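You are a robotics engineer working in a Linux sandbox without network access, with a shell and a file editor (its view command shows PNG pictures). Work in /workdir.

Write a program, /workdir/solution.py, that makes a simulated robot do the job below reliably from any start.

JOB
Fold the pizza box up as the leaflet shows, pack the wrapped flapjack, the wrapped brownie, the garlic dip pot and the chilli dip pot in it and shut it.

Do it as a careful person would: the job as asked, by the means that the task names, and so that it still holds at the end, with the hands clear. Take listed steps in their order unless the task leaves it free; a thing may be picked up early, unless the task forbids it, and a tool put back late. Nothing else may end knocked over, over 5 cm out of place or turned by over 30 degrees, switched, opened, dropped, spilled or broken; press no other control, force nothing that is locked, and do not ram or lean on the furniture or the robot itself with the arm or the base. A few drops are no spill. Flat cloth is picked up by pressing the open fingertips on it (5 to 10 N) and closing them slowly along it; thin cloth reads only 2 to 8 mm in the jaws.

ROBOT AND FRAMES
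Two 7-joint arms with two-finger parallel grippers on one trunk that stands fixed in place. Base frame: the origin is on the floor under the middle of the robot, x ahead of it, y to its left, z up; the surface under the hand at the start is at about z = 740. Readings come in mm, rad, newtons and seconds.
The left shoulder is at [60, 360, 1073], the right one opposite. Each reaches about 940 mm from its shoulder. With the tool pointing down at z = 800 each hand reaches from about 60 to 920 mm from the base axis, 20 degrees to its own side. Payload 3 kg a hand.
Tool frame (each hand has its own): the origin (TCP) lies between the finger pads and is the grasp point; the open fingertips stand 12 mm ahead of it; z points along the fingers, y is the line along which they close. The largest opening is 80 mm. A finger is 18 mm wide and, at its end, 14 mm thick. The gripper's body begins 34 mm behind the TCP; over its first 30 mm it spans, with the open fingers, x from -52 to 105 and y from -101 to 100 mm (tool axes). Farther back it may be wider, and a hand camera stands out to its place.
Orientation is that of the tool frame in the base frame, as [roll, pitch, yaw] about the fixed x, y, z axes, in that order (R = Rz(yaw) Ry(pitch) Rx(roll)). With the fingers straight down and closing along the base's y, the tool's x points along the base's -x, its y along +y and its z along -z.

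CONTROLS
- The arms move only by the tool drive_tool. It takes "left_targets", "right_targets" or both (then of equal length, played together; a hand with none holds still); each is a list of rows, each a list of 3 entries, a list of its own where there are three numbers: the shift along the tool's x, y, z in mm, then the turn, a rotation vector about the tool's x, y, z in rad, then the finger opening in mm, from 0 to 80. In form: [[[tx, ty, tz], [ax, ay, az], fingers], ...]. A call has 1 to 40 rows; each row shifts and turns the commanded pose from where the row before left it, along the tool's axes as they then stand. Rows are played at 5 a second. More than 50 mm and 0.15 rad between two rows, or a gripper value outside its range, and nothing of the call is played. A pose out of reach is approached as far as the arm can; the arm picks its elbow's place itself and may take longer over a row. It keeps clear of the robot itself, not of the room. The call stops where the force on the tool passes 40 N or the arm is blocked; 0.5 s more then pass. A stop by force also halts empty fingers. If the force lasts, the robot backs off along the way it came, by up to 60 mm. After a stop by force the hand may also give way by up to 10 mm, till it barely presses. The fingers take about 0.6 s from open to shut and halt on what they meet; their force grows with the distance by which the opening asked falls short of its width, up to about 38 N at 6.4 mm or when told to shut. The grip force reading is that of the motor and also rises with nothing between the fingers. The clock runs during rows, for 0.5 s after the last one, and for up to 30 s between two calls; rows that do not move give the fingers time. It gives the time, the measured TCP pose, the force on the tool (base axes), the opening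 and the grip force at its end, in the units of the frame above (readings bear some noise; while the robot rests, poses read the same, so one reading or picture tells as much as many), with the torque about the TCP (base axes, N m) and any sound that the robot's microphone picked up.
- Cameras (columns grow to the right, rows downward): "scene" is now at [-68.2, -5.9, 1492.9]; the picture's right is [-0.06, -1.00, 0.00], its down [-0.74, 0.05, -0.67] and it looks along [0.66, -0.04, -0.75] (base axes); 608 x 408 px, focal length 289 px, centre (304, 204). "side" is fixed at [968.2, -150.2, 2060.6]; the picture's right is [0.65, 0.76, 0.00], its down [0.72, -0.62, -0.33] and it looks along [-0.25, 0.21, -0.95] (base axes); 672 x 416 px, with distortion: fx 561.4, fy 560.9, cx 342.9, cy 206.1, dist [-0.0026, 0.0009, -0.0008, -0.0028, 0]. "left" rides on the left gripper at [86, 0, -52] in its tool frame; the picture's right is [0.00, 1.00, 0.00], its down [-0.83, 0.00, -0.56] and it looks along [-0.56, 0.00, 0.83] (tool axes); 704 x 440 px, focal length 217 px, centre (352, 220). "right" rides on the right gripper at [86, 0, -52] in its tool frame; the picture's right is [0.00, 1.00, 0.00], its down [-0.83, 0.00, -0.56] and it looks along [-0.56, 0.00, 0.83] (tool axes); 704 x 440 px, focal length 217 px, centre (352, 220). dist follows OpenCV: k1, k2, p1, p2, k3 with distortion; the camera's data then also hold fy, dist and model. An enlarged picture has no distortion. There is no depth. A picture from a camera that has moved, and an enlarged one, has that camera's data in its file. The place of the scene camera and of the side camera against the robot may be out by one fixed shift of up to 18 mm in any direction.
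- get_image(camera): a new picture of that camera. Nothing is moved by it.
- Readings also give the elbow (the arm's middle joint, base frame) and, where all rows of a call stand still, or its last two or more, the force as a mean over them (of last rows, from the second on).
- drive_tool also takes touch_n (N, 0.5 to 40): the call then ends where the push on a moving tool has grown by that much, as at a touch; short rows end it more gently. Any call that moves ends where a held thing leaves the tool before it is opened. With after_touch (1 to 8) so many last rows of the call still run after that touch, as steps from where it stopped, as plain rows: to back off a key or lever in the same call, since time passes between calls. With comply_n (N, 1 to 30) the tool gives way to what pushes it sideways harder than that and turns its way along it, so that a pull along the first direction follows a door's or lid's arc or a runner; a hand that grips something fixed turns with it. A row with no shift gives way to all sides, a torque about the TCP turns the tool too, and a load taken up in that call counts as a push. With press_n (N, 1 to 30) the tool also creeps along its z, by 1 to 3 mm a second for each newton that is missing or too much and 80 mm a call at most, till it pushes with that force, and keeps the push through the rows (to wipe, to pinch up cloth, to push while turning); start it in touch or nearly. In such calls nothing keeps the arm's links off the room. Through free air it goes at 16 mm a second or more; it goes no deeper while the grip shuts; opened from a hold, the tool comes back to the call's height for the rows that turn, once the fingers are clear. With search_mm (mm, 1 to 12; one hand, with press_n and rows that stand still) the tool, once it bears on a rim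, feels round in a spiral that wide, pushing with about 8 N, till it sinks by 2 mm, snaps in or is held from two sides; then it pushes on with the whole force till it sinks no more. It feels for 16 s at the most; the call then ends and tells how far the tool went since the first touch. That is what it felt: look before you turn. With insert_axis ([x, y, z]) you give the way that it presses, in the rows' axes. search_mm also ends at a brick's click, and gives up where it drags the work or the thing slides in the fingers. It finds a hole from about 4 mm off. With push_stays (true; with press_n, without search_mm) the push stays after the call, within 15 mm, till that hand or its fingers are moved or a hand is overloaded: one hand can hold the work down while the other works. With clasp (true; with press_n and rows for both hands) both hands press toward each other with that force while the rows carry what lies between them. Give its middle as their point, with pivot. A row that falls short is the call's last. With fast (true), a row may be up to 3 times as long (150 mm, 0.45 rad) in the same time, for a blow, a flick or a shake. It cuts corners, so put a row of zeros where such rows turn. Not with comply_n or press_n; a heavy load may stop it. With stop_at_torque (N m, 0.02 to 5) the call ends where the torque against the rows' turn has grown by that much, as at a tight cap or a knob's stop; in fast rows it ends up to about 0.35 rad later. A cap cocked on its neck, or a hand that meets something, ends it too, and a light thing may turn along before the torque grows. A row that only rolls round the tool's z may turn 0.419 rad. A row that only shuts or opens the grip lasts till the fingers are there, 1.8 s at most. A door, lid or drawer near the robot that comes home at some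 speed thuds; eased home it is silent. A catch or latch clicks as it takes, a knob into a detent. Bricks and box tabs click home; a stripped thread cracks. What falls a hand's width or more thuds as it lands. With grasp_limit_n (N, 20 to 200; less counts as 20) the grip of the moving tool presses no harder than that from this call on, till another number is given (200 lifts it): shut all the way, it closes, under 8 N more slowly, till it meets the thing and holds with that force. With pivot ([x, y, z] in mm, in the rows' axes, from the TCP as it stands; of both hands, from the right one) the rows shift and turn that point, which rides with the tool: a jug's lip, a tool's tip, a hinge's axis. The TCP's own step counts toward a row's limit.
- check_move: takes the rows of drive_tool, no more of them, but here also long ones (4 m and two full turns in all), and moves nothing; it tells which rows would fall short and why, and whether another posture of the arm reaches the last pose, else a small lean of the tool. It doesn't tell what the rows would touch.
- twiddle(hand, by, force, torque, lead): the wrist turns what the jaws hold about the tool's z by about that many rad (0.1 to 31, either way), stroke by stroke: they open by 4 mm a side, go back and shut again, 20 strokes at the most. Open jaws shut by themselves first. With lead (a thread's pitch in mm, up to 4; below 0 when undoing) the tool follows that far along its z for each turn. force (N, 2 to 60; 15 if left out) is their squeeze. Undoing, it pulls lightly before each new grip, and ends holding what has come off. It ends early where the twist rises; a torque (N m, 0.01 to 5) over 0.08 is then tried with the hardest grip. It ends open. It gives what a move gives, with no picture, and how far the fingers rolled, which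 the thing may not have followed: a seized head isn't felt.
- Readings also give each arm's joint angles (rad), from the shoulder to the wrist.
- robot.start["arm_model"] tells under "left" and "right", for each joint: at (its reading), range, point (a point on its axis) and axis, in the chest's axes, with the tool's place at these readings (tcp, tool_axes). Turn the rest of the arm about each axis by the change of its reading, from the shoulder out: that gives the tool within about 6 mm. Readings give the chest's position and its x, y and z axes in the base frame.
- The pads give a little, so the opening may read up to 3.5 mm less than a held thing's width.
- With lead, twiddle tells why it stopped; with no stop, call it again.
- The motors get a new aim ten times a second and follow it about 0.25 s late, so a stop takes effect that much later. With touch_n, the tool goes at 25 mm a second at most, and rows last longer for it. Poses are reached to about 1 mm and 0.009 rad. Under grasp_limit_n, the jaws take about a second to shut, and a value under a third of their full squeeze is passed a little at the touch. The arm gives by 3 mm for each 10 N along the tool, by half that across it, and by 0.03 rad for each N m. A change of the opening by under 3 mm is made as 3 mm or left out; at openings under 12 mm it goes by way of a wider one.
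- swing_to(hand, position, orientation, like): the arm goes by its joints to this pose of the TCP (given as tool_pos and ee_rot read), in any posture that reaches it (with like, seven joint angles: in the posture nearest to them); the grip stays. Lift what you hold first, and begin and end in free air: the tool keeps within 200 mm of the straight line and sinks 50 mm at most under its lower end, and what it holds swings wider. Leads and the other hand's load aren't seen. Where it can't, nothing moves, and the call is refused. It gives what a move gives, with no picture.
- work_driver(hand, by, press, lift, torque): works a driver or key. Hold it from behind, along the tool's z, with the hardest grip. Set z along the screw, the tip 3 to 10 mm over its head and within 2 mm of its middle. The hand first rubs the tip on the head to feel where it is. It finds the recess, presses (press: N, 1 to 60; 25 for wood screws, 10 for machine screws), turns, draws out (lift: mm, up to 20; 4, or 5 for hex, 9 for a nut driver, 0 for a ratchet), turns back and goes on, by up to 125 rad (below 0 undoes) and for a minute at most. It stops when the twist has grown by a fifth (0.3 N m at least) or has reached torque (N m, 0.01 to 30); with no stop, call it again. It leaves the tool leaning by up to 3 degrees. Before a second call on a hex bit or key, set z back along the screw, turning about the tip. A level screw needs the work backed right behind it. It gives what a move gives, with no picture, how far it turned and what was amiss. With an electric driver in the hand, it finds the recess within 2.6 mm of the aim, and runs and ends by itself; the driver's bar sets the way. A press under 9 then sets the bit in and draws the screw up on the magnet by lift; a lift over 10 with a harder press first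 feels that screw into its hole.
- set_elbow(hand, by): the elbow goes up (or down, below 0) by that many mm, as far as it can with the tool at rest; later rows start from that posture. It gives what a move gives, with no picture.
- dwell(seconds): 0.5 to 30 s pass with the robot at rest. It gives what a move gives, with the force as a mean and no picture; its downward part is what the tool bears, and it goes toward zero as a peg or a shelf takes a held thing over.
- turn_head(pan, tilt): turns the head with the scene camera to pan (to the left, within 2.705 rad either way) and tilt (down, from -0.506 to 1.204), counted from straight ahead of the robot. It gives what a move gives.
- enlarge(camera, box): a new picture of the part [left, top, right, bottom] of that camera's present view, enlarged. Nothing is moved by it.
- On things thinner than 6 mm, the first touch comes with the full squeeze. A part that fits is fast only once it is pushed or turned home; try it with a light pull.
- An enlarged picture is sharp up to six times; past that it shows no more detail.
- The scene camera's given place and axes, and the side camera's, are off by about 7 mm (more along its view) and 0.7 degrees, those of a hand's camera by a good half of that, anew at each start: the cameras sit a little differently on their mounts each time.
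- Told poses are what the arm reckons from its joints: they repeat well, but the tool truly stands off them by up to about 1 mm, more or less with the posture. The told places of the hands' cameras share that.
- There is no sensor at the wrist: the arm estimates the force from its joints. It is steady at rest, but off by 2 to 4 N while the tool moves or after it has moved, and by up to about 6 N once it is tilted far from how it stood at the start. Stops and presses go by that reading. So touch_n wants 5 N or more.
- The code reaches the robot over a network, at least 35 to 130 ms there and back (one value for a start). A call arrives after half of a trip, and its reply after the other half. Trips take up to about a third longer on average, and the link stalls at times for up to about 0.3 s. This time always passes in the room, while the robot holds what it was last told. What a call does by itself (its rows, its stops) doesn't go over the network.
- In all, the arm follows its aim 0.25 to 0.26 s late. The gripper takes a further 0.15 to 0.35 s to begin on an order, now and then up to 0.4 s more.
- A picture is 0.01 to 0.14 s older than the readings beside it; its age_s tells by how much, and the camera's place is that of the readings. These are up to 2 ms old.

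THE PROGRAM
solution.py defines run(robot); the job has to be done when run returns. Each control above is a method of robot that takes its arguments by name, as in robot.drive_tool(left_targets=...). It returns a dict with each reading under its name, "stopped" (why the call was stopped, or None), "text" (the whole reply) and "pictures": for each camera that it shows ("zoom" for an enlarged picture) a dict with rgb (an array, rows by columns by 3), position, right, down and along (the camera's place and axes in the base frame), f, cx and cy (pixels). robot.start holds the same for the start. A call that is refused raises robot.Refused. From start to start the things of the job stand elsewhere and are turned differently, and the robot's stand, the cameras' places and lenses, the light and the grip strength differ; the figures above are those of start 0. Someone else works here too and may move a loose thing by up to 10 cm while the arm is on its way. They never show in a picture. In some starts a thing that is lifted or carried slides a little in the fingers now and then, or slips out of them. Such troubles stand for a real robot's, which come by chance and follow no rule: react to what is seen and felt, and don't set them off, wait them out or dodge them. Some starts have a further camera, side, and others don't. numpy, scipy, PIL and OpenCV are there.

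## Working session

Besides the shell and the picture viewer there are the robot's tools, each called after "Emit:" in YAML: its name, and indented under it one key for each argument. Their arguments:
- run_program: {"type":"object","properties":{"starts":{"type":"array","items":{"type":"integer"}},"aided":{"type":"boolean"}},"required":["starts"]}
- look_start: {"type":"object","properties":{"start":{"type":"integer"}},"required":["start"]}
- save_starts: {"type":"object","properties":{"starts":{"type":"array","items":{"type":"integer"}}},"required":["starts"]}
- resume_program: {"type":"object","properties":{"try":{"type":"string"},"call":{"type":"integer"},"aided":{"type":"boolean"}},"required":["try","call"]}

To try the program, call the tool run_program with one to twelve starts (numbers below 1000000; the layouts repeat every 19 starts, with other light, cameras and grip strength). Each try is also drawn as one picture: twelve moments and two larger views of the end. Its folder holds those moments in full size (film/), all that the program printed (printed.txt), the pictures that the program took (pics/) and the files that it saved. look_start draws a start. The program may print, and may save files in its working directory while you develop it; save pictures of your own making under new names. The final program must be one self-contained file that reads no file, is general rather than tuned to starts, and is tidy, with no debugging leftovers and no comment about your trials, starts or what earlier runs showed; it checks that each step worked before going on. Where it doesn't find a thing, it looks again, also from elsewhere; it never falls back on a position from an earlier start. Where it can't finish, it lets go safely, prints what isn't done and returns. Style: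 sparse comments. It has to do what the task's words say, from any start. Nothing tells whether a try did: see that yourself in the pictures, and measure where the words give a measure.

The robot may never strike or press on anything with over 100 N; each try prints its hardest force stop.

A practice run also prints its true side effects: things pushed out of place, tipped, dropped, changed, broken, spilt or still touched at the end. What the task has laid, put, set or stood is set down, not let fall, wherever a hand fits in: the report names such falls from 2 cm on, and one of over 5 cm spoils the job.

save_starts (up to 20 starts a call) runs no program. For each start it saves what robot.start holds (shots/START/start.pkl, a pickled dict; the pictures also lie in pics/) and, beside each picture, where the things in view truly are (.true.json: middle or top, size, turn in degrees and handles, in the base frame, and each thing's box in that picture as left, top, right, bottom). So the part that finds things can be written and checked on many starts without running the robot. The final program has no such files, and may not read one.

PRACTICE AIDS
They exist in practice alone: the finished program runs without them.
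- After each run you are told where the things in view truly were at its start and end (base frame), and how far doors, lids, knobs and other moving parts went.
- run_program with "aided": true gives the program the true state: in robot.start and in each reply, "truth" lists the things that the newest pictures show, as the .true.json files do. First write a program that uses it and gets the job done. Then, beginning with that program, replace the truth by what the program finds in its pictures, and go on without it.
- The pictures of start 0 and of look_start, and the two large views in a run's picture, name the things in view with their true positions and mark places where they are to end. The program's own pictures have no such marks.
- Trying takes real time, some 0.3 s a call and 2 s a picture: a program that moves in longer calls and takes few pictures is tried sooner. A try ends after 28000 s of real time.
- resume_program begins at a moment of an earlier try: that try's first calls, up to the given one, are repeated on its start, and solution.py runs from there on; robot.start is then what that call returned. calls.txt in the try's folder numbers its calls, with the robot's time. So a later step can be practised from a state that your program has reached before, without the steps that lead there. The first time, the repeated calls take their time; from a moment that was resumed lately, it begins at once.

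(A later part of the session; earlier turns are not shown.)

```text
start 148: the program ran to its end; ended at 752 s after 479 calls; force stops 0; side effects: none; picture: runs/099_start148/film.png
truly, at the start (base frame, mm): pizza box middle [622.0, 104.0, 741.0], turned 6.0 degrees; wrapped flapjack middle [499.0, -250.0, 761.0], turned 132.0 degrees; pizza box inside top [622.0, 106.0, 743.0], turned 6.0 degrees; wrapped brownie middle [442.0, -302.0, 763.0], turned 132.0 degrees; garlic dip pot middle [587.0, -227.0, 765.0], turned 132.0 degrees; chilli dip pot middle [531.0, -164.0, 765.0], turned 132.0 degrees; green board middle [500.0, -249.0, 745.0], turned 132.0 degrees; pizza box right side middle [733.0, 116.0, 741.0], turned to 0.0 degrees (shut 90.0, open 0.0); small flame crown middle [515.0, -460.0, 757.0], turned -90.0 degrees; pizza box back wall middle [609.0, 219.0, 741.0], turned to 0.0 degrees (shut 90.0, open 0.0); pizza box front wall middle [635.0, -12.0, 741.0], turned to -0.0 degrees (shut 90.0, open 0.0); pizza box left side middle [512.0, 91.0, 741.0], turned to 0.0 degrees (shut 90.0, open 0.0); pizza box wall top middle [638.0, -34.0, 741.0], turned to 0.0 degrees (shut 90.0, open 0.0); burner cap middle [595.0, -460.0, 748.0], turned -90.0 degrees; pizza box right back ear middle [719.0, 231.0, 741.0], turned to 0.0 degrees (shut 90.0, open 0.0); pizza box right front ear middle [745.0, 0.0, 741.0], turned to 0.0 degrees (shut 90.0, open 0.0)
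truly, at the end (base frame, mm): pizza box middle [480.0, 76.0, 741.0], turned 6.0 degrees; wrapped flapjack middle [443.0, 48.0, 754.0], turned 96.0 degrees; pizza box inside top [480.0, 77.0, 743.0], turned 6.0 degrees; wrapped brownie middle [515.0, 120.0, 756.0], turned 96.0 degrees; garlic dip pot middle [439.0, 130.0, 758.0], turned 148.0 degrees; chilli dip pot middle [517.0, 46.0, 758.0], turned 122.0 degrees; pizza box wall top middle [489.0, -17.0, 781.0], turned to 79.8 degrees (shut 90.0, open 0.0); pizza box inner wall middle [489.0, -14.0, 763.0], turned to 98.9 degrees (shut 90.0, open 0.0); pizza box front wall middle [490.0, -21.0, 761.0], turned to 89.3 degrees (shut 90.0, open 0.0); pizza box lid flap middle [488.0, -9.0, 762.0], turned to 85.4 degrees (shut 90.0, open 0.0); pizza box back wall middle [471.0, 173.0, 761.0], turned to 86.9 degrees (shut 90.0, open 0.0); pizza box right back ear middle [540.0, 176.0, 761.0], turned to 89.2 degrees (shut 90.0, open 0.0); pizza box right front ear middle [556.0, -11.0, 761.0], turned to 89.5 degrees (shut 90.0, open 0.0); pizza box left front ear middle [422.0, -24.0, 761.0], turned to 89.5 degrees (shut 90.0, open 0.0); pizza box lid middle [479.0, 83.0, 779.0], turned to 94.0 degrees (shut 90.0, open 0.0); pizza box left back ear middle [402.0, 162.0, 761.0], turned to 89.3 degrees (shut 90.0, open 0.0)
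truly, parts that move: pizza box right side turns from 90 (shut) to 0 (open) degrees: 0 at the start, 0 to 157.3 on the way, 89.6 at the end; pizza box back wall turns from 90 (shut) to 0 (open) degrees: 0 at the start, -2.3 to 90.7 on the way, 86.9 at the end; pizza box front wall turns from 90 (shut) to 0 (open) degrees: -0 at the start, -0 to 91.3 on the way, 89.3 at the end; pizza box left side turns from 90 (shut) to 0 (open) degrees: 0 at the start, 0 to 157.8 on the way, 89.7 at the end; pizza box wall top turns from 90 (shut) to 0 (open) degrees: 0 at the start, 0 to 97.9 on the way, 79.8 at the end; pizza box right back ear turns from 90 (shut) to 0 (open) degrees: 0 at the start, -67.9 to 150.4 on the way, 89.2 at the end; pizza box right front ear turns from 90 (shut) to 0 (open) degrees: 0 at the start, -68 to 157.1 on the way, 89.5 at the end; pizza box left lid wing turns from 90 (shut) to 0 (open) degrees: 0 at the start, 0 to 172 on the way, 97.9 at the end
The box is folded, packed and shut.

start 149: the program ran to its end; ended at 727 s after 476 calls; force stops 1, the hardest at 40 N; side effects: none; picture: runs/099_start149/film.png
truly, at the start (base frame, mm): pizza box middle [574.0, 161.0, 741.0], turned 8.0 degrees; wrapped flapjack middle [536.0, -186.0, 761.0], turned -5.0 degrees; pizza box inside top [574.0, 163.0, 743.0], turned 8.0 degrees; wrapped brownie middle [543.0, -110.0, 763.0], turned -5.0 degrees; garlic dip pot middle [486.0, -263.0, 765.0], turned -5.0 degrees; chilli dip pot middle [570.0, -271.0, 765.0], turned -5.0 degrees; small flame crown middle [515.0, -410.0, 757.0], turned -90.0 degrees; burner cap middle [595.0, -410.0, 748.0], turned -90.0 degrees; burner head middle [550.0, -520.0, 765.0], turned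 -90.0 degrees; green board middle [536.0, -187.0, 745.0], turned -5.0 degrees; drip dish middle [375.0, -485.0, 749.0], turned -90.0 degrees; pizza box left side middle [464.0, 146.0, 741.0], turned to 0.0 degrees (shut 90.0, open 0.0); pizza box left front ear middle [480.0, 29.0, 741.0], turned to 0.0 degrees (shut 90.0, open 0.0); pizza box front wall middle [590.0, 46.0, 741.0], turned to -0.0 degrees (shut 90.0, open 0.0); pizza box wall top middle [593.0, 23.0, 741.0], turned to 0.0 degrees (shut 90.0, open 0.0); pizza box inner wall middle [596.0, 1.0, 741.0], turned to 0.0 degrees (shut 90.0, open 0.0)
truly, at the end (base frame, mm): pizza box middle [467.0, 97.0, 741.0], turned 7.0 degrees; wrapped flapjack middle [434.0, 64.0, 754.0], turned 98.0 degrees; pizza box inside top [467.0, 99.0, 743.0], turned 7.0 degrees; wrapped brownie middle [502.0, 140.0, 756.0], turned 98.0 degrees; garlic dip pot middle [425.0, 148.0, 758.0], turned 28.0 degrees; chilli dip pot middle [505.0, 67.0, 758.0], turned -14.0 degrees; pizza box wall top middle [479.0, 4.0, 781.0], turned to 79.9 degrees (shut 90.0, open 0.0); pizza box right back ear middle [524.0, 199.0, 761.0], turned to 89.2 degrees (shut 90.0, open 0.0); pizza box lid flap middle [478.0, 12.0, 764.0], turned to 85.8 degrees (shut 90.0, open 0.0); pizza box front wall middle [480.0, 1.0, 761.0], turned to 89.3 degrees (shut 90.0, open 0.0); pizza box inner wall middle [479.0, 8.0, 763.0], turned to 98.9 degrees (shut 90.0, open 0.0); pizza box back wall middle [455.0, 194.0, 761.0], turned to 86.8 degrees (shut 90.0, open 0.0); pizza box right front ear middle [546.0, 13.0, 761.0], turned to 89.5 degrees (shut 90.0, open 0.0); pizza box lid middle [466.0, 104.0, 780.0], turned to 93.5 degrees (shut 90.0, open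 0.0); pizza box left front ear middle [413.0, -4.0, 761.0], turned to 89.5 degrees (shut 90.0, open 0.0); pizza box right lid wing middle [551.0, 112.0, 765.0], turned to 97.9 degrees (shut 90.0, open 0.0)
truly, parts that move: pizza box left side turns from 90 (shut) to 0 (open) degrees: 0 at the start, 0 to 157.9 on the way, 90.3 at the end; pizza box left front ear turns from 90 (shut) to 0 (open) degrees: 0 at the start, -68.1 to 154.9 on the way, 89.5 at the end; pizza box front wall turns from 90 (shut) to 0 (open) degrees: -0 at the start, -0 to 91.1 on the way, 89.3 at the end; pizza box wall top turns from 90 (shut) to 0 (open) degrees: 0 at the start, 0 to 98.4 on the way, 79.9 at the end; pizza box inner wall turns from 90 (shut) to 0 (open) degrees: 0 at the start, 0 to 109.4 on the way, 98.9 at the end; pizza box left back ear turns from 90 (shut) to 0 (open) degrees: 0 at the start, -70.3 to 158.5 on the way, 89.3 at the end; pizza box back wall turns from 90 (shut) to 0 (open) degrees: 0 at the start, -2.4 to 90.7 on the way, 86.8 at the end; pizza box left lid wing turns from 90 (shut) to 0 (open) degrees: 0 at the start, 0 to 172 on the way, 98.6 at the end
moving the box: stopped in row 15 (right hand): the force on the tool passed its limit at 40 N (the readings are from after the stop); the commanded pose is now the measured one
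The box is folded, packed and shut.

start 150: the program ran to its end; ended at 692 s after 454 calls; force stops 0; side effects: none; picture: runs/099_start150/film.png
truly, at the start (base frame, mm): pizza box middle [631.0, 217.0, 741.0], turned 125.0 degrees; wrapped flapjack middle [607.0, -171.0, 761.0], turned -108.0 degrees; pizza box inside top [630.0, 216.0, 743.0], turned 125.0 degrees; wrapped brownie middle [680.0, -195.0, 763.0], turned -108.0 degrees; garlic dip pot middle [544.0, -105.0, 765.0], turned -108.0 degrees; chilli dip pot middle [517.0, -185.0, 765.0], turned -108.0 degrees; pizza box right side middle [567.0, 308.0, 741.0], turned to 0.0 degrees (shut 90.0, open 0.0); pizza box right back ear middle [473.0, 241.0, 741.0], turned to 0.0 degrees (shut 90.0, open 0.0); pizza box back wall middle [536.0, 150.0, 741.0], turned to 0.0 degrees (shut 90.0, open 0.0); pizza box right front ear middle [664.0, 375.0, 741.0], turned to 0.0 degrees (shut 90.0, open 0.0); green board middle [606.0, -170.0, 745.0], turned -108.0 degrees; pizza box front wall middle [726.0, 284.0, 741.0], turned to -0.0 degrees (shut 90.0, open 0.0); pizza box wall top middle [745.0, 297.0, 741.0], turned to 0.0 degrees (shut 90.0, open 0.0); small flame crown middle [565.0, -360.0, 757.0], turned -90.0 degrees; pizza box left side middle [695.0, 126.0, 741.0], turned to 0.0 degrees (shut 90.0, open 0.0); pizza box right lid wing middle [385.0, 168.0, 741.0], turned to 0.0 degrees (shut 90.0, open 0.0)
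truly, at the end (base frame, mm): pizza box middle [456.0, 104.0, 741.0], turned 7.0 degrees; wrapped flapjack middle [420.0, 75.0, 754.0], turned -83.0 degrees; pizza box inside top [456.0, 106.0, 743.0], turned 7.0 degrees; wrapped brownie middle [489.0, 150.0, 756.0], turned -83.0 degrees; garlic dip pot middle [413.0, 157.0, 758.0], turned -91.0 degrees; chilli dip pot middle [494.0, 75.0, 758.0], turned -117.0 degrees; pizza box wall top middle [467.0, 12.0, 781.0], turned to 80.6 degrees (shut 90.0, open 0.0); pizza box right back ear middle [513.0, 206.0, 761.0], turned to 89.3 degrees (shut 90.0, open 0.0); pizza box lid flap middle [466.0, 20.0, 765.0], turned to 86.0 degrees (shut 90.0, open 0.0); pizza box front wall middle [468.0, 8.0, 761.0], turned to 89.3 degrees (shut 90.0, open 0.0); pizza box inner wall middle [467.0, 15.0, 762.0], turned to 98.2 degrees (shut 90.0, open 0.0); pizza box right front ear middle [534.0, 20.0, 761.0], turned to 89.5 degrees (shut 90.0, open 0.0); pizza box back wall middle [443.0, 201.0, 761.0], turned to 86.8 degrees (shut 90.0, open 0.0); pizza box lid middle [455.0, 111.0, 780.0], turned to 93.3 degrees (shut 90.0, open 0.0); pizza box left front ear middle [401.0, 3.0, 761.0], turned to 89.5 degrees (shut 90.0, open 0.0); pizza box right lid wing middle [539.0, 119.0, 766.0], turned to 97.8 degrees (shut 90.0, open 0.0)
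truly, parts that move: pizza box right side turns from 90 (shut) to 0 (open) degrees: 0 at the start, 0 to 157.2 on the way, 90.4 at the end; pizza box right back ear turns from 90 (shut) to 0 (open) degrees: 0 at the start, -67.4 to 154.9 on the way, 89.3 at the end; pizza box back wall turns from 90 (shut) to 0 (open) degrees: 0 at the start, -2.3 to 90.6 on the way, 86.8 at the end; pizza box right front ear turns from 90 (shut) to 0 (open) degrees: 0 at the start, -67.5 to 155.1 on the way, 89.5 at the end; pizza box front wall turns from 90 (shut) to 0 (open) degrees: -0 at the start, -0 to 91.4 on the way, 89.3 at the end; pizza box wall top turns from 90 (shut) to 0 (open) degrees: 0 at the start, 0 to 98.2 on the way, 80.6 at the end; pizza box left side turns from 90 (shut) to 0 (open) degrees: 0 at the start, 0 to 157.7 on the way, 90.1 at the end; pizza box right lid wing turns from 90 (shut) to 0 (open) degrees: 0 at the start, 0 to 172 on the way, 97.8 at the end
The box is folded, packed and shut.

start 151: the program ran to its end; ended at 726 s after 470 calls; force stops 0; side effects: none; picture: runs/099_start151/film.png
truly, at the start (base frame, mm): pizza box middle [593.0, 166.0, 741.0], turned 28.0 degrees; wrapped flapjack middle [594.0, -229.0, 761.0], turned -44.0 degrees; pizza box inside top [592.0, 167.0, 743.0], turned 28.0 degrees; wrapped brownie middle [647.0, -173.0, 763.0], turned -44.0 degrees; garlic dip pot middle [508.0, -259.0, 765.0], turned -44.0 degrees; chilli dip pot middle [569.0, -316.0, 765.0], turned -44.0 degrees; small flame crown middle [515.0, -410.0, 757.0], turned -90.0 degrees; pizza box right side middle [691.0, 219.0, 741.0], turned to 0.0 degrees (shut 90.0, open 0.0); green board middle [594.0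, -229.0, 745.0], turned -44.0 degrees; pizza box right back ear middle [636.0, 320.0, 741.0], turned to 0.0 degrees (shut 90.0, open 0.0); pizza box back wall middle [538.0, 268.0, 741.0], turned to 0.0 degrees (shut 90.0, open 0.0); burner cap middle [595.0, -410.0, 748.0], turned -90.0 degrees; pizza box leaflet middle [888.0, 256.0, 873.0], turned -83.0 degrees; pizza box right front ear middle [746.0, 115.0, 741.0], turned to 0.0 degrees (shut 90.0, open 0.0); pizza box front wall middle [648.0, 63.0, 741.0], turned to -0.0 degrees (shut 90.0, open 0.0); pizza box wall top middle [659.0, 43.0, 741.0], turned to 0.0 degrees (shut 90.0, open 0.0)
truly, at the end (base frame, mm): pizza box middle [485.0, 74.0, 741.0], turned 7.0 degrees; wrapped flapjack middle [449.0, 44.0, 754.0], turned -83.0 degrees; pizza box inside top [485.0, 76.0, 743.0], turned 7.0 degrees; wrapped brownie middle [518.0, 119.0, 756.0], turned -83.0 degrees; garlic dip pot middle [441.0, 126.0, 758.0], turned -36.0 degrees; chilli dip pot middle [521.0, 44.0, 758.0], turned -53.0 degrees; pizza box wall top middle [496.0, -19.0, 781.0], turned to 78.3 degrees (shut 90.0, open 0.0); pizza box inner wall middle [496.0, -15.0, 763.0], turned to 100.4 degrees (shut 90.0, open 0.0); pizza box lid flap middle [495.0, -11.0, 764.0], turned to 85.7 degrees (shut 90.0, open 0.0); pizza box front wall middle [496.0, -22.0, 761.0], turned to 89.4 degrees (shut 90.0, open 0.0); pizza box back wall middle [474.0, 171.0, 761.0], turned to 86.8 degrees (shut 90.0, open 0.0); pizza box right back ear middle [543.0, 175.0, 761.0], turned to 89.3 degrees (shut 90.0, open 0.0); pizza box left front ear middle [429.0, -27.0, 761.0], turned to 89.5 degrees (shut 90.0, open 0.0); pizza box right front ear middle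 [563.0, -11.0, 761.0], turned to 89.5 degrees (shut 90.0, open 0.0); pizza box lid middle [484.0, 81.0, 780.0], turned to 93.7 degrees (shut 90.0, open 0.0); pizza box left back ear middle [406.0, 159.0, 761.0], turned to 89.3 degrees (shut 90.0, open 0.0)
truly, parts that move: pizza box right side turns from 90 (shut) to 0 (open) degrees: 0 at the start, 0 to 157.6 on the way, 89.9 at the end; pizza box right back ear turns from 90 (shut) to 0 (open) degrees: 0 at the start, -69.1 to 152.8 on the way, 89.3 at the end; pizza box back wall turns from 90 (shut) to 0 (open) degrees: 0 at the start, -2.5 to 90.7 on the way, 86.8 at the end; pizza box right front ear turns from 90 (shut) to 0 (open) degrees: 0 at the start, -68 to 155.2 on the way, 89.5 at the end; pizza box front wall turns from 90 (shut) to 0 (open) degrees: -0 at the start, -0 to 91.6 on the way, 89.4 at the end; pizza box wall top turns from 90 (shut) to 0 (open) degrees: 0 at the start, 0 to 97.5 on the way, 78.3 at the end; pizza box left front ear turns from 90 (shut) to 0 (open) degrees: 0 at the start, -59.2 to 154.7 on the way, 89.5 at the end; pizza box left back ear turns from 90 (shut) to 0 (open) degrees: 0 at the start, -59.1 to 155.5 on the way, 89.3 at the end
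The box is folded, packed and shut.

start 153: the program ran to its end; ended at 720 s after 472 calls; force stops 0; side effects: none; picture: runs/099_start153/film.png
truly, at the start (base frame, mm): pizza box middle [602.0, 187.0, 741.0], turned 29.0 degrees; wrapped flapjack middle [574.0, -168.0, 761.0], turned 142.0 degrees; pizza box inside top [601.0, 189.0, 743.0], turned 29.0 degrees; wrapped brownie middle [526.0, -228.0, 763.0], turned 142.0 degrees; garlic dip pot middle [657.0, -131.0, 765.0], turned 142.0 degrees; chilli dip pot middle [591.0, -79.0, 765.0], turned 142.0 degrees; pizza box left back ear middle [449.0, 233.0, 741.0], turned to 0.0 degrees (shut 90.0, open 0.0); pizza box back wall middle [545.0, 289.0, 741.0], turned to 0.0 degrees (shut 90.0, open 0.0); pizza box left side middle [505.0, 133.0, 741.0], turned to 0.0 degrees (shut 90.0, open 0.0); pizza box left lid wing middle [401.0, 338.0, 741.0], turned to 0.0 degrees (shut 90.0, open 0.0); small flame crown middle [515.0, -360.0, 757.0], turned -90.0 degrees; pizza box lid middle [491.0, 385.0, 741.0], turned to 0.0 degrees (shut 90.0, open 0.0); burner cap middle [595.0, -360.0, 748.0], turned -90.0 degrees; green board middle [575.0, -167.0, 745.0], turned 142.0 degrees; pizza box right back ear middle [642.0, 342.0, 741.0], turned to 0.0 degrees (shut 90.0, open 0.0); burner head middle [550.0, -470.0, 765.0], turned -90.0 degrees
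truly, at the end (base frame, mm): pizza box middle [444.0, 111.0, 741.0], turned 6.0 degrees; wrapped flapjack middle [408.0, 84.0, 754.0], turned 96.0 degrees; pizza box inside top [444.0, 113.0, 743.0], turned 6.0 degrees; wrapped brownie middle [478.0, 157.0, 756.0], turned 96.0 degrees; garlic dip pot middle [402.0, 165.0, 758.0], turned 147.0 degrees; chilli dip pot middle [481.0, 82.0, 758.0], turned 131.0 degrees; pizza box wall top middle [454.0, 18.0, 781.0], turned to 79.7 degrees (shut 90.0, open 0.0); pizza box right back ear middle [503.0, 211.0, 761.0], turned to 89.3 degrees (shut 90.0, open 0.0); pizza box right front ear middle [521.0, 25.0, 761.0], turned to 89.5 degrees (shut 90.0, open 0.0); pizza box front wall middle [455.0, 15.0, 761.0], turned to 89.3 degrees (shut 90.0, open 0.0); pizza box inner wall middle [454.0, 22.0, 763.0], turned to 99.1 degrees (shut 90.0, open 0.0); pizza box lid flap middle [453.0, 26.0, 762.0], turned to 85.4 degrees (shut 90.0, open 0.0); pizza box back wall middle [434.0, 208.0, 761.0], turned to 86.9 degrees (shut 90.0, open 0.0); pizza box lid middle [444.0, 118.0, 779.0], turned to 94.0 degrees (shut 90.0, open 0.0); pizza box left front ear middle [387.0, 11.0, 761.0], turned to 89.5 degrees (shut 90.0, open 0.0); pizza box right lid wing middle [528.0, 125.0, 764.0], turned to 97.5 degrees (shut 90.0, open 0.0)
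truly, parts that move: pizza box left back ear turns from 90 (shut) to 0 (open) degrees: 0 at the start, -68.2 to 159.1 on the way, 89.3 at the end; pizza box back wall turns from 90 (shut) to 0 (open) degrees: 0 at the start, -2.2 to 90.7 on the way, 86.9 at the end; pizza box left side turns from 90 (shut) to 0 (open) degrees: 0 at the start, 0 to 157.3 on the way, 89.8 at the end; pizza box left lid wing turns from 90 (shut) to 0 (open) degrees: 0 at the start, 0 to 172 on the way, 98.6 at the end; pizza box lid turns from 90 (shut) to 0 (open) degrees: 0 at the start, -1.8 to 94 on the way, 94 at the end; pizza box right back ear turns from 90 (shut) to 0 (open) degrees: 0 at the start, -61.6 to 153.7 on the way, 89.3 at the end; pizza box left front ear turns from 90 (shut) to 0 (open) degrees: 0 at the start, -68.2 to 157.4 on the way, 89.5 at the end; pizza box right lid wing turns from 90 (shut) to 0 (open) degrees: 0 at the start, 0 to 172 on the way, 97.5 at the end
The box is folded, packed and shut.

start 154: the program ran to its end; ended at 740 s after 461 calls; force stops 0; side effects: none; picture: runs/099_start154/film.png
truly, at the start (base frame, mm): pizza box middle [675.0, 82.0, 741.0], turned 3.0 degrees; wrapped flapjack middle [594.0, -236.0, 761.0], turned 65.0 degrees; pizza box inside top [675.0, 84.0, 743.0], turned 3.0 degrees; wrapped brownie middle [524.0, -204.0, 763.0], turned 65.0 degrees; garlic dip pot middle [650.0, -308.0, 765.0], turned 65.0 degrees; chilli dip pot middle [685.0, -232.0, 765.0], turned 65.0 degrees; pizza box left side middle [564.0, 75.0, 741.0], turned to 0.0 degrees (shut 90.0, open 0.0); pizza box left back ear middle [558.0, 191.0, 741.0], turned to 0.0 degrees (shut 90.0, open 0.0); pizza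 box back wall middle [668.0, 198.0, 741.0], turned to 0.0 degrees (shut 90.0, open 0.0); pizza box left front ear middle [572.0, -42.0, 741.0], turned to 0.0 degrees (shut 90.0, open 0.0); pizza box left lid wing middle [560.0, 305.0, 741.0], turned to 0.0 degrees (shut 90.0, open 0.0); green board middle [595.0, -236.0, 745.0], turned 65.0 degrees; small flame crown middle [615.0, -460.0, 757.0], turned -90.0 degrees; pizza box front wall middle [682.0, -34.0, 741.0], turned to -0.0 degrees (shut 90.0, open 0.0); pizza box lid middle [662.0, 309.0, 741.0], turned to 0.0 degrees (shut 90.0, open 0.0); pizza box wall top middle [684.0, -57.0, 741.0], turned to 0.0 degrees (shut 90.0, open 0.0)
truly, at the end (base frame, mm): pizza box middle [495.0, 65.0, 741.0], turned 6.0 degrees; wrapped flapjack middle [460.0, 37.0, 754.0], turned 96.0 degrees; pizza box inside top [494.0, 67.0, 743.0], turned 6.0 degrees; wrapped brownie middle [530.0, 111.0, 756.0], turned 96.0 degrees; garlic dip pot middle [453.0, 118.0, 758.0], turned 81.0 degrees; chilli dip pot middle [531.0, 35.0, 758.0], turned 55.0 degrees; pizza box wall top middle [504.0, -28.0, 781.0], turned to 78.3 degrees (shut 90.0, open 0.0); pizza box lid flap middle [504.0, -20.0, 764.0], turned to 85.8 degrees (shut 90.0, open 0.0); pizza box inner wall middle [504.0, -24.0, 763.0], turned to 100.5 degrees (shut 90.0, open 0.0); pizza box front wall middle [505.0, -31.0, 761.0], turned to 89.4 degrees (shut 90.0, open 0.0); pizza box back wall middle [484.0, 162.0, 761.0], turned to 86.8 degrees (shut 90.0, open 0.0); pizza box right back ear middle [554.0, 165.0, 761.0], turned to 89.2 degrees (shut 90.0, open 0.0); pizza box left front ear middle [438.0, -35.0, 761.0], turned to 89.5 degrees (shut 90.0, open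 0.0); pizza box right front ear middle [572.0, -21.0, 761.0], turned to 89.5 degrees (shut 90.0, open 0.0); pizza box lid middle [494.0, 72.0, 780.0], turned to 93.5 degrees (shut 90.0, open 0.0); pizza box left back ear middle [416.0, 151.0, 761.0], turned to 89.3 degrees (shut 90.0, open 0.0)
truly, parts that move: pizza box left side turns from 90 (shut) to 0 (open) degrees: 0 at the start, 0 to 158.1 on the way, 89.9 at the end; pizza box left back ear turns from 90 (shut) to 0 (open) degrees: 0 at the start, -71 to 155.4 on the way, 89.3 at the end; pizza box back wall turns from 90 (shut) to 0 (open) degrees: 0 at the start, -2.5 to 90.7 on the way, 86.8 at the end; pizza box left front ear turns from 90 (shut) to 0 (open) degrees: 0 at the start, -68.6 to 160.3 on the way, 89.5 at the end; pizza box left lid wing turns from 90 (shut) to 0 (open) degrees: 0 at the start, 0 to 172 on the way, 97.1 at the end; pizza box front wall turns from 90 (shut) to 0 (open) degrees: -0 at the start, -0 to 91.5 on the way, 89.4 at the end; pizza box lid turns from 90 (shut) to 0 (open) degrees: 0 at the start, -1.5 to 93.5 on the way, 93.5 at the end; pizza box wall top turns from 90 (shut) to 0 (open) degrees: 0 at the start, 0 to 97.8 on the way, 78.3 at the end
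The box is folded, packed and shut.
```

```bash
cd /workdir; for s in 144 146; do echo $s; awk '{t=$2; printf "%s:%s%.1f ", $1, substr($4,1,2), t-p; p=t} END{print ""}' runs/099_start$s/calls.txt | tr ' ' '\n' | sed -n '175,262p' | tr '\n' ' '; echo; done; echo; W=150 ./R 098_start141 '#### front wall up' '#### back wall' | cut -c1-150; echo; grep -h STOP runs/0{70,71,72,74,87,95,97,98}_*/log.txt | grep -v "left the tool" | sed -E 's/^\[[0-9 ]+\] ([a-z_]+):[0-9]+(<([a-z_]+))?.*STOP stopped in row ([0-9]+) \((\w+) hand\): (.{0,50}).*/\1<\3 \5 \6/' | sort | uniq -c
```

```text
144
175:dr2.9 176:ge0.1 177:ge0.1 178:dr2.4 179:ge0.0 180:ge0.1 181:ge0.1 182:dr3.2 183:ge0.1 184:ge0.1 185:dr3.5 186:dr1.5 187:dr2.0 188:dr1.8 189:dw3.5 190:dr2.6 191:dr3.4 192:ge0.0 193:ge0.1 194:dr2.4 195:ge0.0 196:ge0.1 197:ge0.1 198:dr3.0 199:ge0.0 200:ge0.1 201:dr3.6 202:dr1.3 203:dr1.3 204:dr1.4 205:dr2.8 206:ge0.0 207:ge0.1 208:dr2.4 209:ge0.0 210:ge0.1 211:ge0.1 212:dr3.0 213:ge0.1 214:ge0.1 215:dr3.6 216:dr2.2 217:dr4.9 218:dw2.6 219:dr2.1 220:dr3.0 221:ge0.0 222:ge0.1 223:dr2.4 224:ge0.1 225:ge0.1 226:ge0.1 227:dr4.5 228:ge0.0 229:ge0.1 230:dr4.3 231:dr2.1 232:dr1.2 233:dr2.5 234:dr3.6 235:dr0.9 236:dr1.0 237:dr2.5 238:dr1.5 239:dr1.2 240:dr1.3 241:dr1.2 242:dr2.0 243:dr1.1 244:dr1.8 245:dr1.1 246:dr2.1 247:dr1.6 248:dr5.1 249:ge0.0 250:ge0.1 251:dr2.4 252:ge0.1 253:ge0.0 254:ge0.1 255:dr3.8 256:ge0.1 257:dr3.4 258:dr1.6 259:dr2.9 260:dr1.2 261:dr4.0 262:ge0.0 
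146
175:ge0.0 176:ge0.1 177:dr3.5 178:dr1.8 179:dr2.0 180:dr1.1 181:dr1.7 182:dw3.6 183:dr2.5 184:dr3.4 185:ge0.1 186:ge0.1 187:dr2.4 188:ge0.0 189:ge0.1 190:ge0.1 191:dr2.9 192:ge0.1 193:ge0.1 194:dr3.6 195:dr2.1 196:dr1.2 197:dr5.0 198:dw2.6 199:dr2.2 200:dr3.0 201:ge0.0 202:ge0.1 203:dr2.4 204:ge0.1 205:ge0.1 206:ge0.1 207:dr4.1 208:ge0.2 209:ge0.1 210:dr4.3 211:dr2.2 212:dr1.2 213:dr2.5 214:dr3.6 215:dr1.0 216:dr0.9 217:dr0.8 218:dr2.2 219:dr1.4 220:dr3.9 221:ge0.1 222:ge0.1 223:dr2.4 224:ge0.0 225:ge0.1 226:ge0.1 227:dr7.2 228:ge0.0 229:ge0.1 230:dr3.9 231:dr2.2 232:dr1.1 233:dr3.0 234:dr1.4 235:dr0.9 236:dr1.8 237:dr1.5 238:dr1.2 239:dr1.4 240:dr1.3 241:dr1.9 242:dr1.2 243:dr1.1 244:dr1.2 245:dr1.6 246:dr1.5 247:dr1.1 248:dr1.2 249:dr1.2 250:dr1.8 251:dr1.3 252:dr1.7 253:dr1.2 254:dr1.7 255:dr1.7 256:dr4.0 257:ge0.0 258:ge0.2 259:dr2.3 260:ge0.1 261:ge0.1 262:ge0.1 

#### front wall up @190 t=302.6
[191 306] travel:199<approach:807 l[29 62 78]F[2 0 0]o0g26 r[-20 -198 78]F[1 -2 -1]o0g22 
 == glance @193 err [-0.6 -0.8 -0.3] [1.0] 
[194 310] approach:809<hold_base:1062 l[29 61 10]F[2 -1 0]o0g26 r[-20 -198 18]F[0 0 2]o0g23 
[195 312] press:221<hold_base:1063 l[29 62 6]F[-4 -3 15]o0g26 
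[196 317] raise_front:1074 (lF[0 3 13]) r[-20 -104 67]F[1 -2 0]o0g23 box=[542 225 741 -11 0] Fw=84.2 Top=6.6 In=5.4
[197 320] wait:139<raise_front:1075 (lF[0 3 12]) 
[198 322] raise_front:1076 (lF[0 2 12]) r[-20 -178 98]F[1 -1 0]o0g23 Fw=44.6 Top=1.4 In=1.4
[199 326] travel:199<survey:783 l[-153 116 250]F[1 -1 0]o0g26 r[-101 -160 249]F[0 -1 -2]o0g23 
[202 328] travel:199<survey:783 l[-25 138 249]F[2 0 -1]o0g27 r[26 -137 249]F[1 -1 -1]o0g23 
 == survey @205 [540.7 224.2 -11.3] err [-0.3 -0.8 -0.3] [0.98] Fw 44/44.5 
#### front wall rolled over @205 t=328.2
[206 333] travel:199<approach:807 l[29 63 95]F[1 -1 -1]o0g26 r[-48 -206 95]F[-1 -1 3]o50 
 == glance @208 err [-0.3 -0.8 -0.3] [1.0] 
[209 338] approach:809<hold_base:1062 l[29 62 10]F[2 -1 0]o0g26 r[-48 -206 47]F[0 -3 0]o50 
[210 340] press:221<hold_base:1063 l[29 62 6]F[-5 -2 15]o0g27 
[211 343] roll_front:1101 (lF[-4 -2 14]) r[-48 -136 80]F[-1 -3 -2]o49 Fw=87.7 Top=4.1 In=3.2
[212 346] roll_front:1104 (lF[-1 1 13]) r[-46 -80 38]F[0 -3 7]o49 Rfe=109.6 Fw=91.6 Top=66.8 In=22.3 Lfe=103.3
[213 347] roll_front:1107 (lF[-1 1 14]) r[-46 -78 30]F[3 0 3]o45 Rfe=99.6 Top=81.9 Ls=89.1 Lfe=101.2
[214 348] roll_front:1107 (lF[-1 0 13]) r[-47 -78 23]F[2 -1 4]o39 Rfe=90.2 Top=96.5 In=20.4 Lfe=91.8
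[215 350] roll_front:1111 l[30 220 99]F[1 -1 -1]o0g26 
[216 351] roll_front:1107 r[-47 -80 17]F[1 -3 7]o33 box=[542 227 741 -11 0] Top=98.4 In=33.0
[217 352] roll_front:1107 r[-47 -82 14]F[1 -1 8]o28 In=45.0 Lfe=90.0
[218 354] roll_front:1107 r[-47 -84 12]F[0 1 4]o23 In=54.3
[219 355] roll_front:1107 r[-47 -86 12]F[0 1 6]o21g13 Fw=89.2 Top=96.7 In=58.8
[220 357] latch_tabs:1121<roll_front:1112 r[-47 -90 13]F[0 0 3]o20g28 box=[541 223 742 -11 0] Top=89.7 In=68.9
[221 358] latch_tabs:1123<roll_front:1112 r[-47 -89 14]F[-2 -2 5]o20g29 Rfe=93.3 Fw=90.8 Top=85.2 In=73.8 Lfe=93.3
[222 359] latch_tabs:1123<roll_front:1112 r[-47 -90 14]F[0 -3 8]o20g30 box=[542 225 741 -11 0] Top=81.6 In=79.4
[223 361] latch_tabs:1123<roll_front:1112 r[-47 -89 13]F[0 -2 8]o12g32 box=[543 231 741 -11 0] Rfe=90.0 Top=75.7 In=104.7 Lfe=90.0
[224 363] latch_tabs:1123<roll_front:1112 r[-47 -92 13]F[0 -1 4]o9g34 box=[541 227 761 -11 12] Bw=-2.5 Lid=-1.6
[225 364] latch_tabs:1123<roll_front:1112 r[-47 -91 12]F[0 -2 5]o9g34 box=[542 227 742 -11 0] Bw=-0.1 Lid=0.1
[226 365] latch_tabs:1123<roll_front:1112 r[-47 -90 12]F[0 -3 4]o10g34 ['heard: click, click'] box=[543 229 741 -11 0] Top=79.7 In=100.9
[227 367] latch_tabs:1128<roll_front:1112 r[-47 -92 53]F[1 -1 -2]o30 In=99.3
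[228 371] travel:199<survey:783 l[-155 114 250]F[1 -1 -2]o0g26 r[-100 -162 249]F[2 0 -1]o30 
[231 374] travel:199<survey:783 l[-27 138 249]F[1 0 -1]o0g26 r[29 -137 249]F[1 -1 0]o30 
 == survey @234 [541.9 227.8 -11.5] err [-0.1 -0.2 -0.5] [0.98] Fw 83/89.3 
#### back wall up @234 t=373.8

      1 ease_side< left the force on the tool passed its limit at 40 N (th
      1 ease_side< left the force on the tool passed its limit at 60 N (th
     23 lead<slide right the force on the tool passed its limit at 40 N (th
      1 let_go< right the force on the tool passed its limit at 40 N (th
      1 lower_lid< right the force on the tool passed its limit at 44 N (th
      1 lower_lid<shut_lid left the force on the tool passed its limit at 54 N (th
      1 lower_lid<shut_lid left the force on the tool passed its limit at 55 N (th
      1 lower_lid<shut_lid left the force on the tool passed its limit at 61 N (th
      4 pick_up<pack right the force on the tool changed by as much as was as
      1 pick_up<pack right the force on the tool passed its limit at 40 N (th
      1 pick_up<stow right the force on the tool changed by as much as was as
      1 travel<approach right the force on the tool passed its limit at 61 N (th
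```

```bash
cd /workdir && cmp solution.py keep_098.py && echo same && wc solution.py && ls | head -80
```

```text
same
 1441  8747 71120 solution.py
F2
L
L2
R
S
build
dev.py
e1.py
e10.py
e11.py
e12.py
e13.py
e2.py
e3.py
e4.py
e5.py
e6.py
e7.py
e8.py
e9.py
ed.py
fake.py
fake2.py
feas.py
geom.py
gl.py
head.py
jc.py
keep_051.py
keep_074.py
keep_083.py
keep_086.py
keep_087.py
keep_096.py
keep_098.py
kin.py
lay.py
lay2.py
lay3.py
lib0.py
lib1.py
mk.sh
mm.py
mont.py
ops1.py
ops2.py
ops3.py
ops4.py
ops5.py
ov.py
over.py
pics
probe.py
rect.py
rect2.py
rectify.py
runs
shots
solution.py
src
st2.py
start0
stat.py
summ.py
t1.py
t10.py
t2.py
t3.py
t4.py
t5.py
t6.py
t7.py
t8.py
t9.py
thumb.py
tm.py
topmap.py
v
vv.py
```

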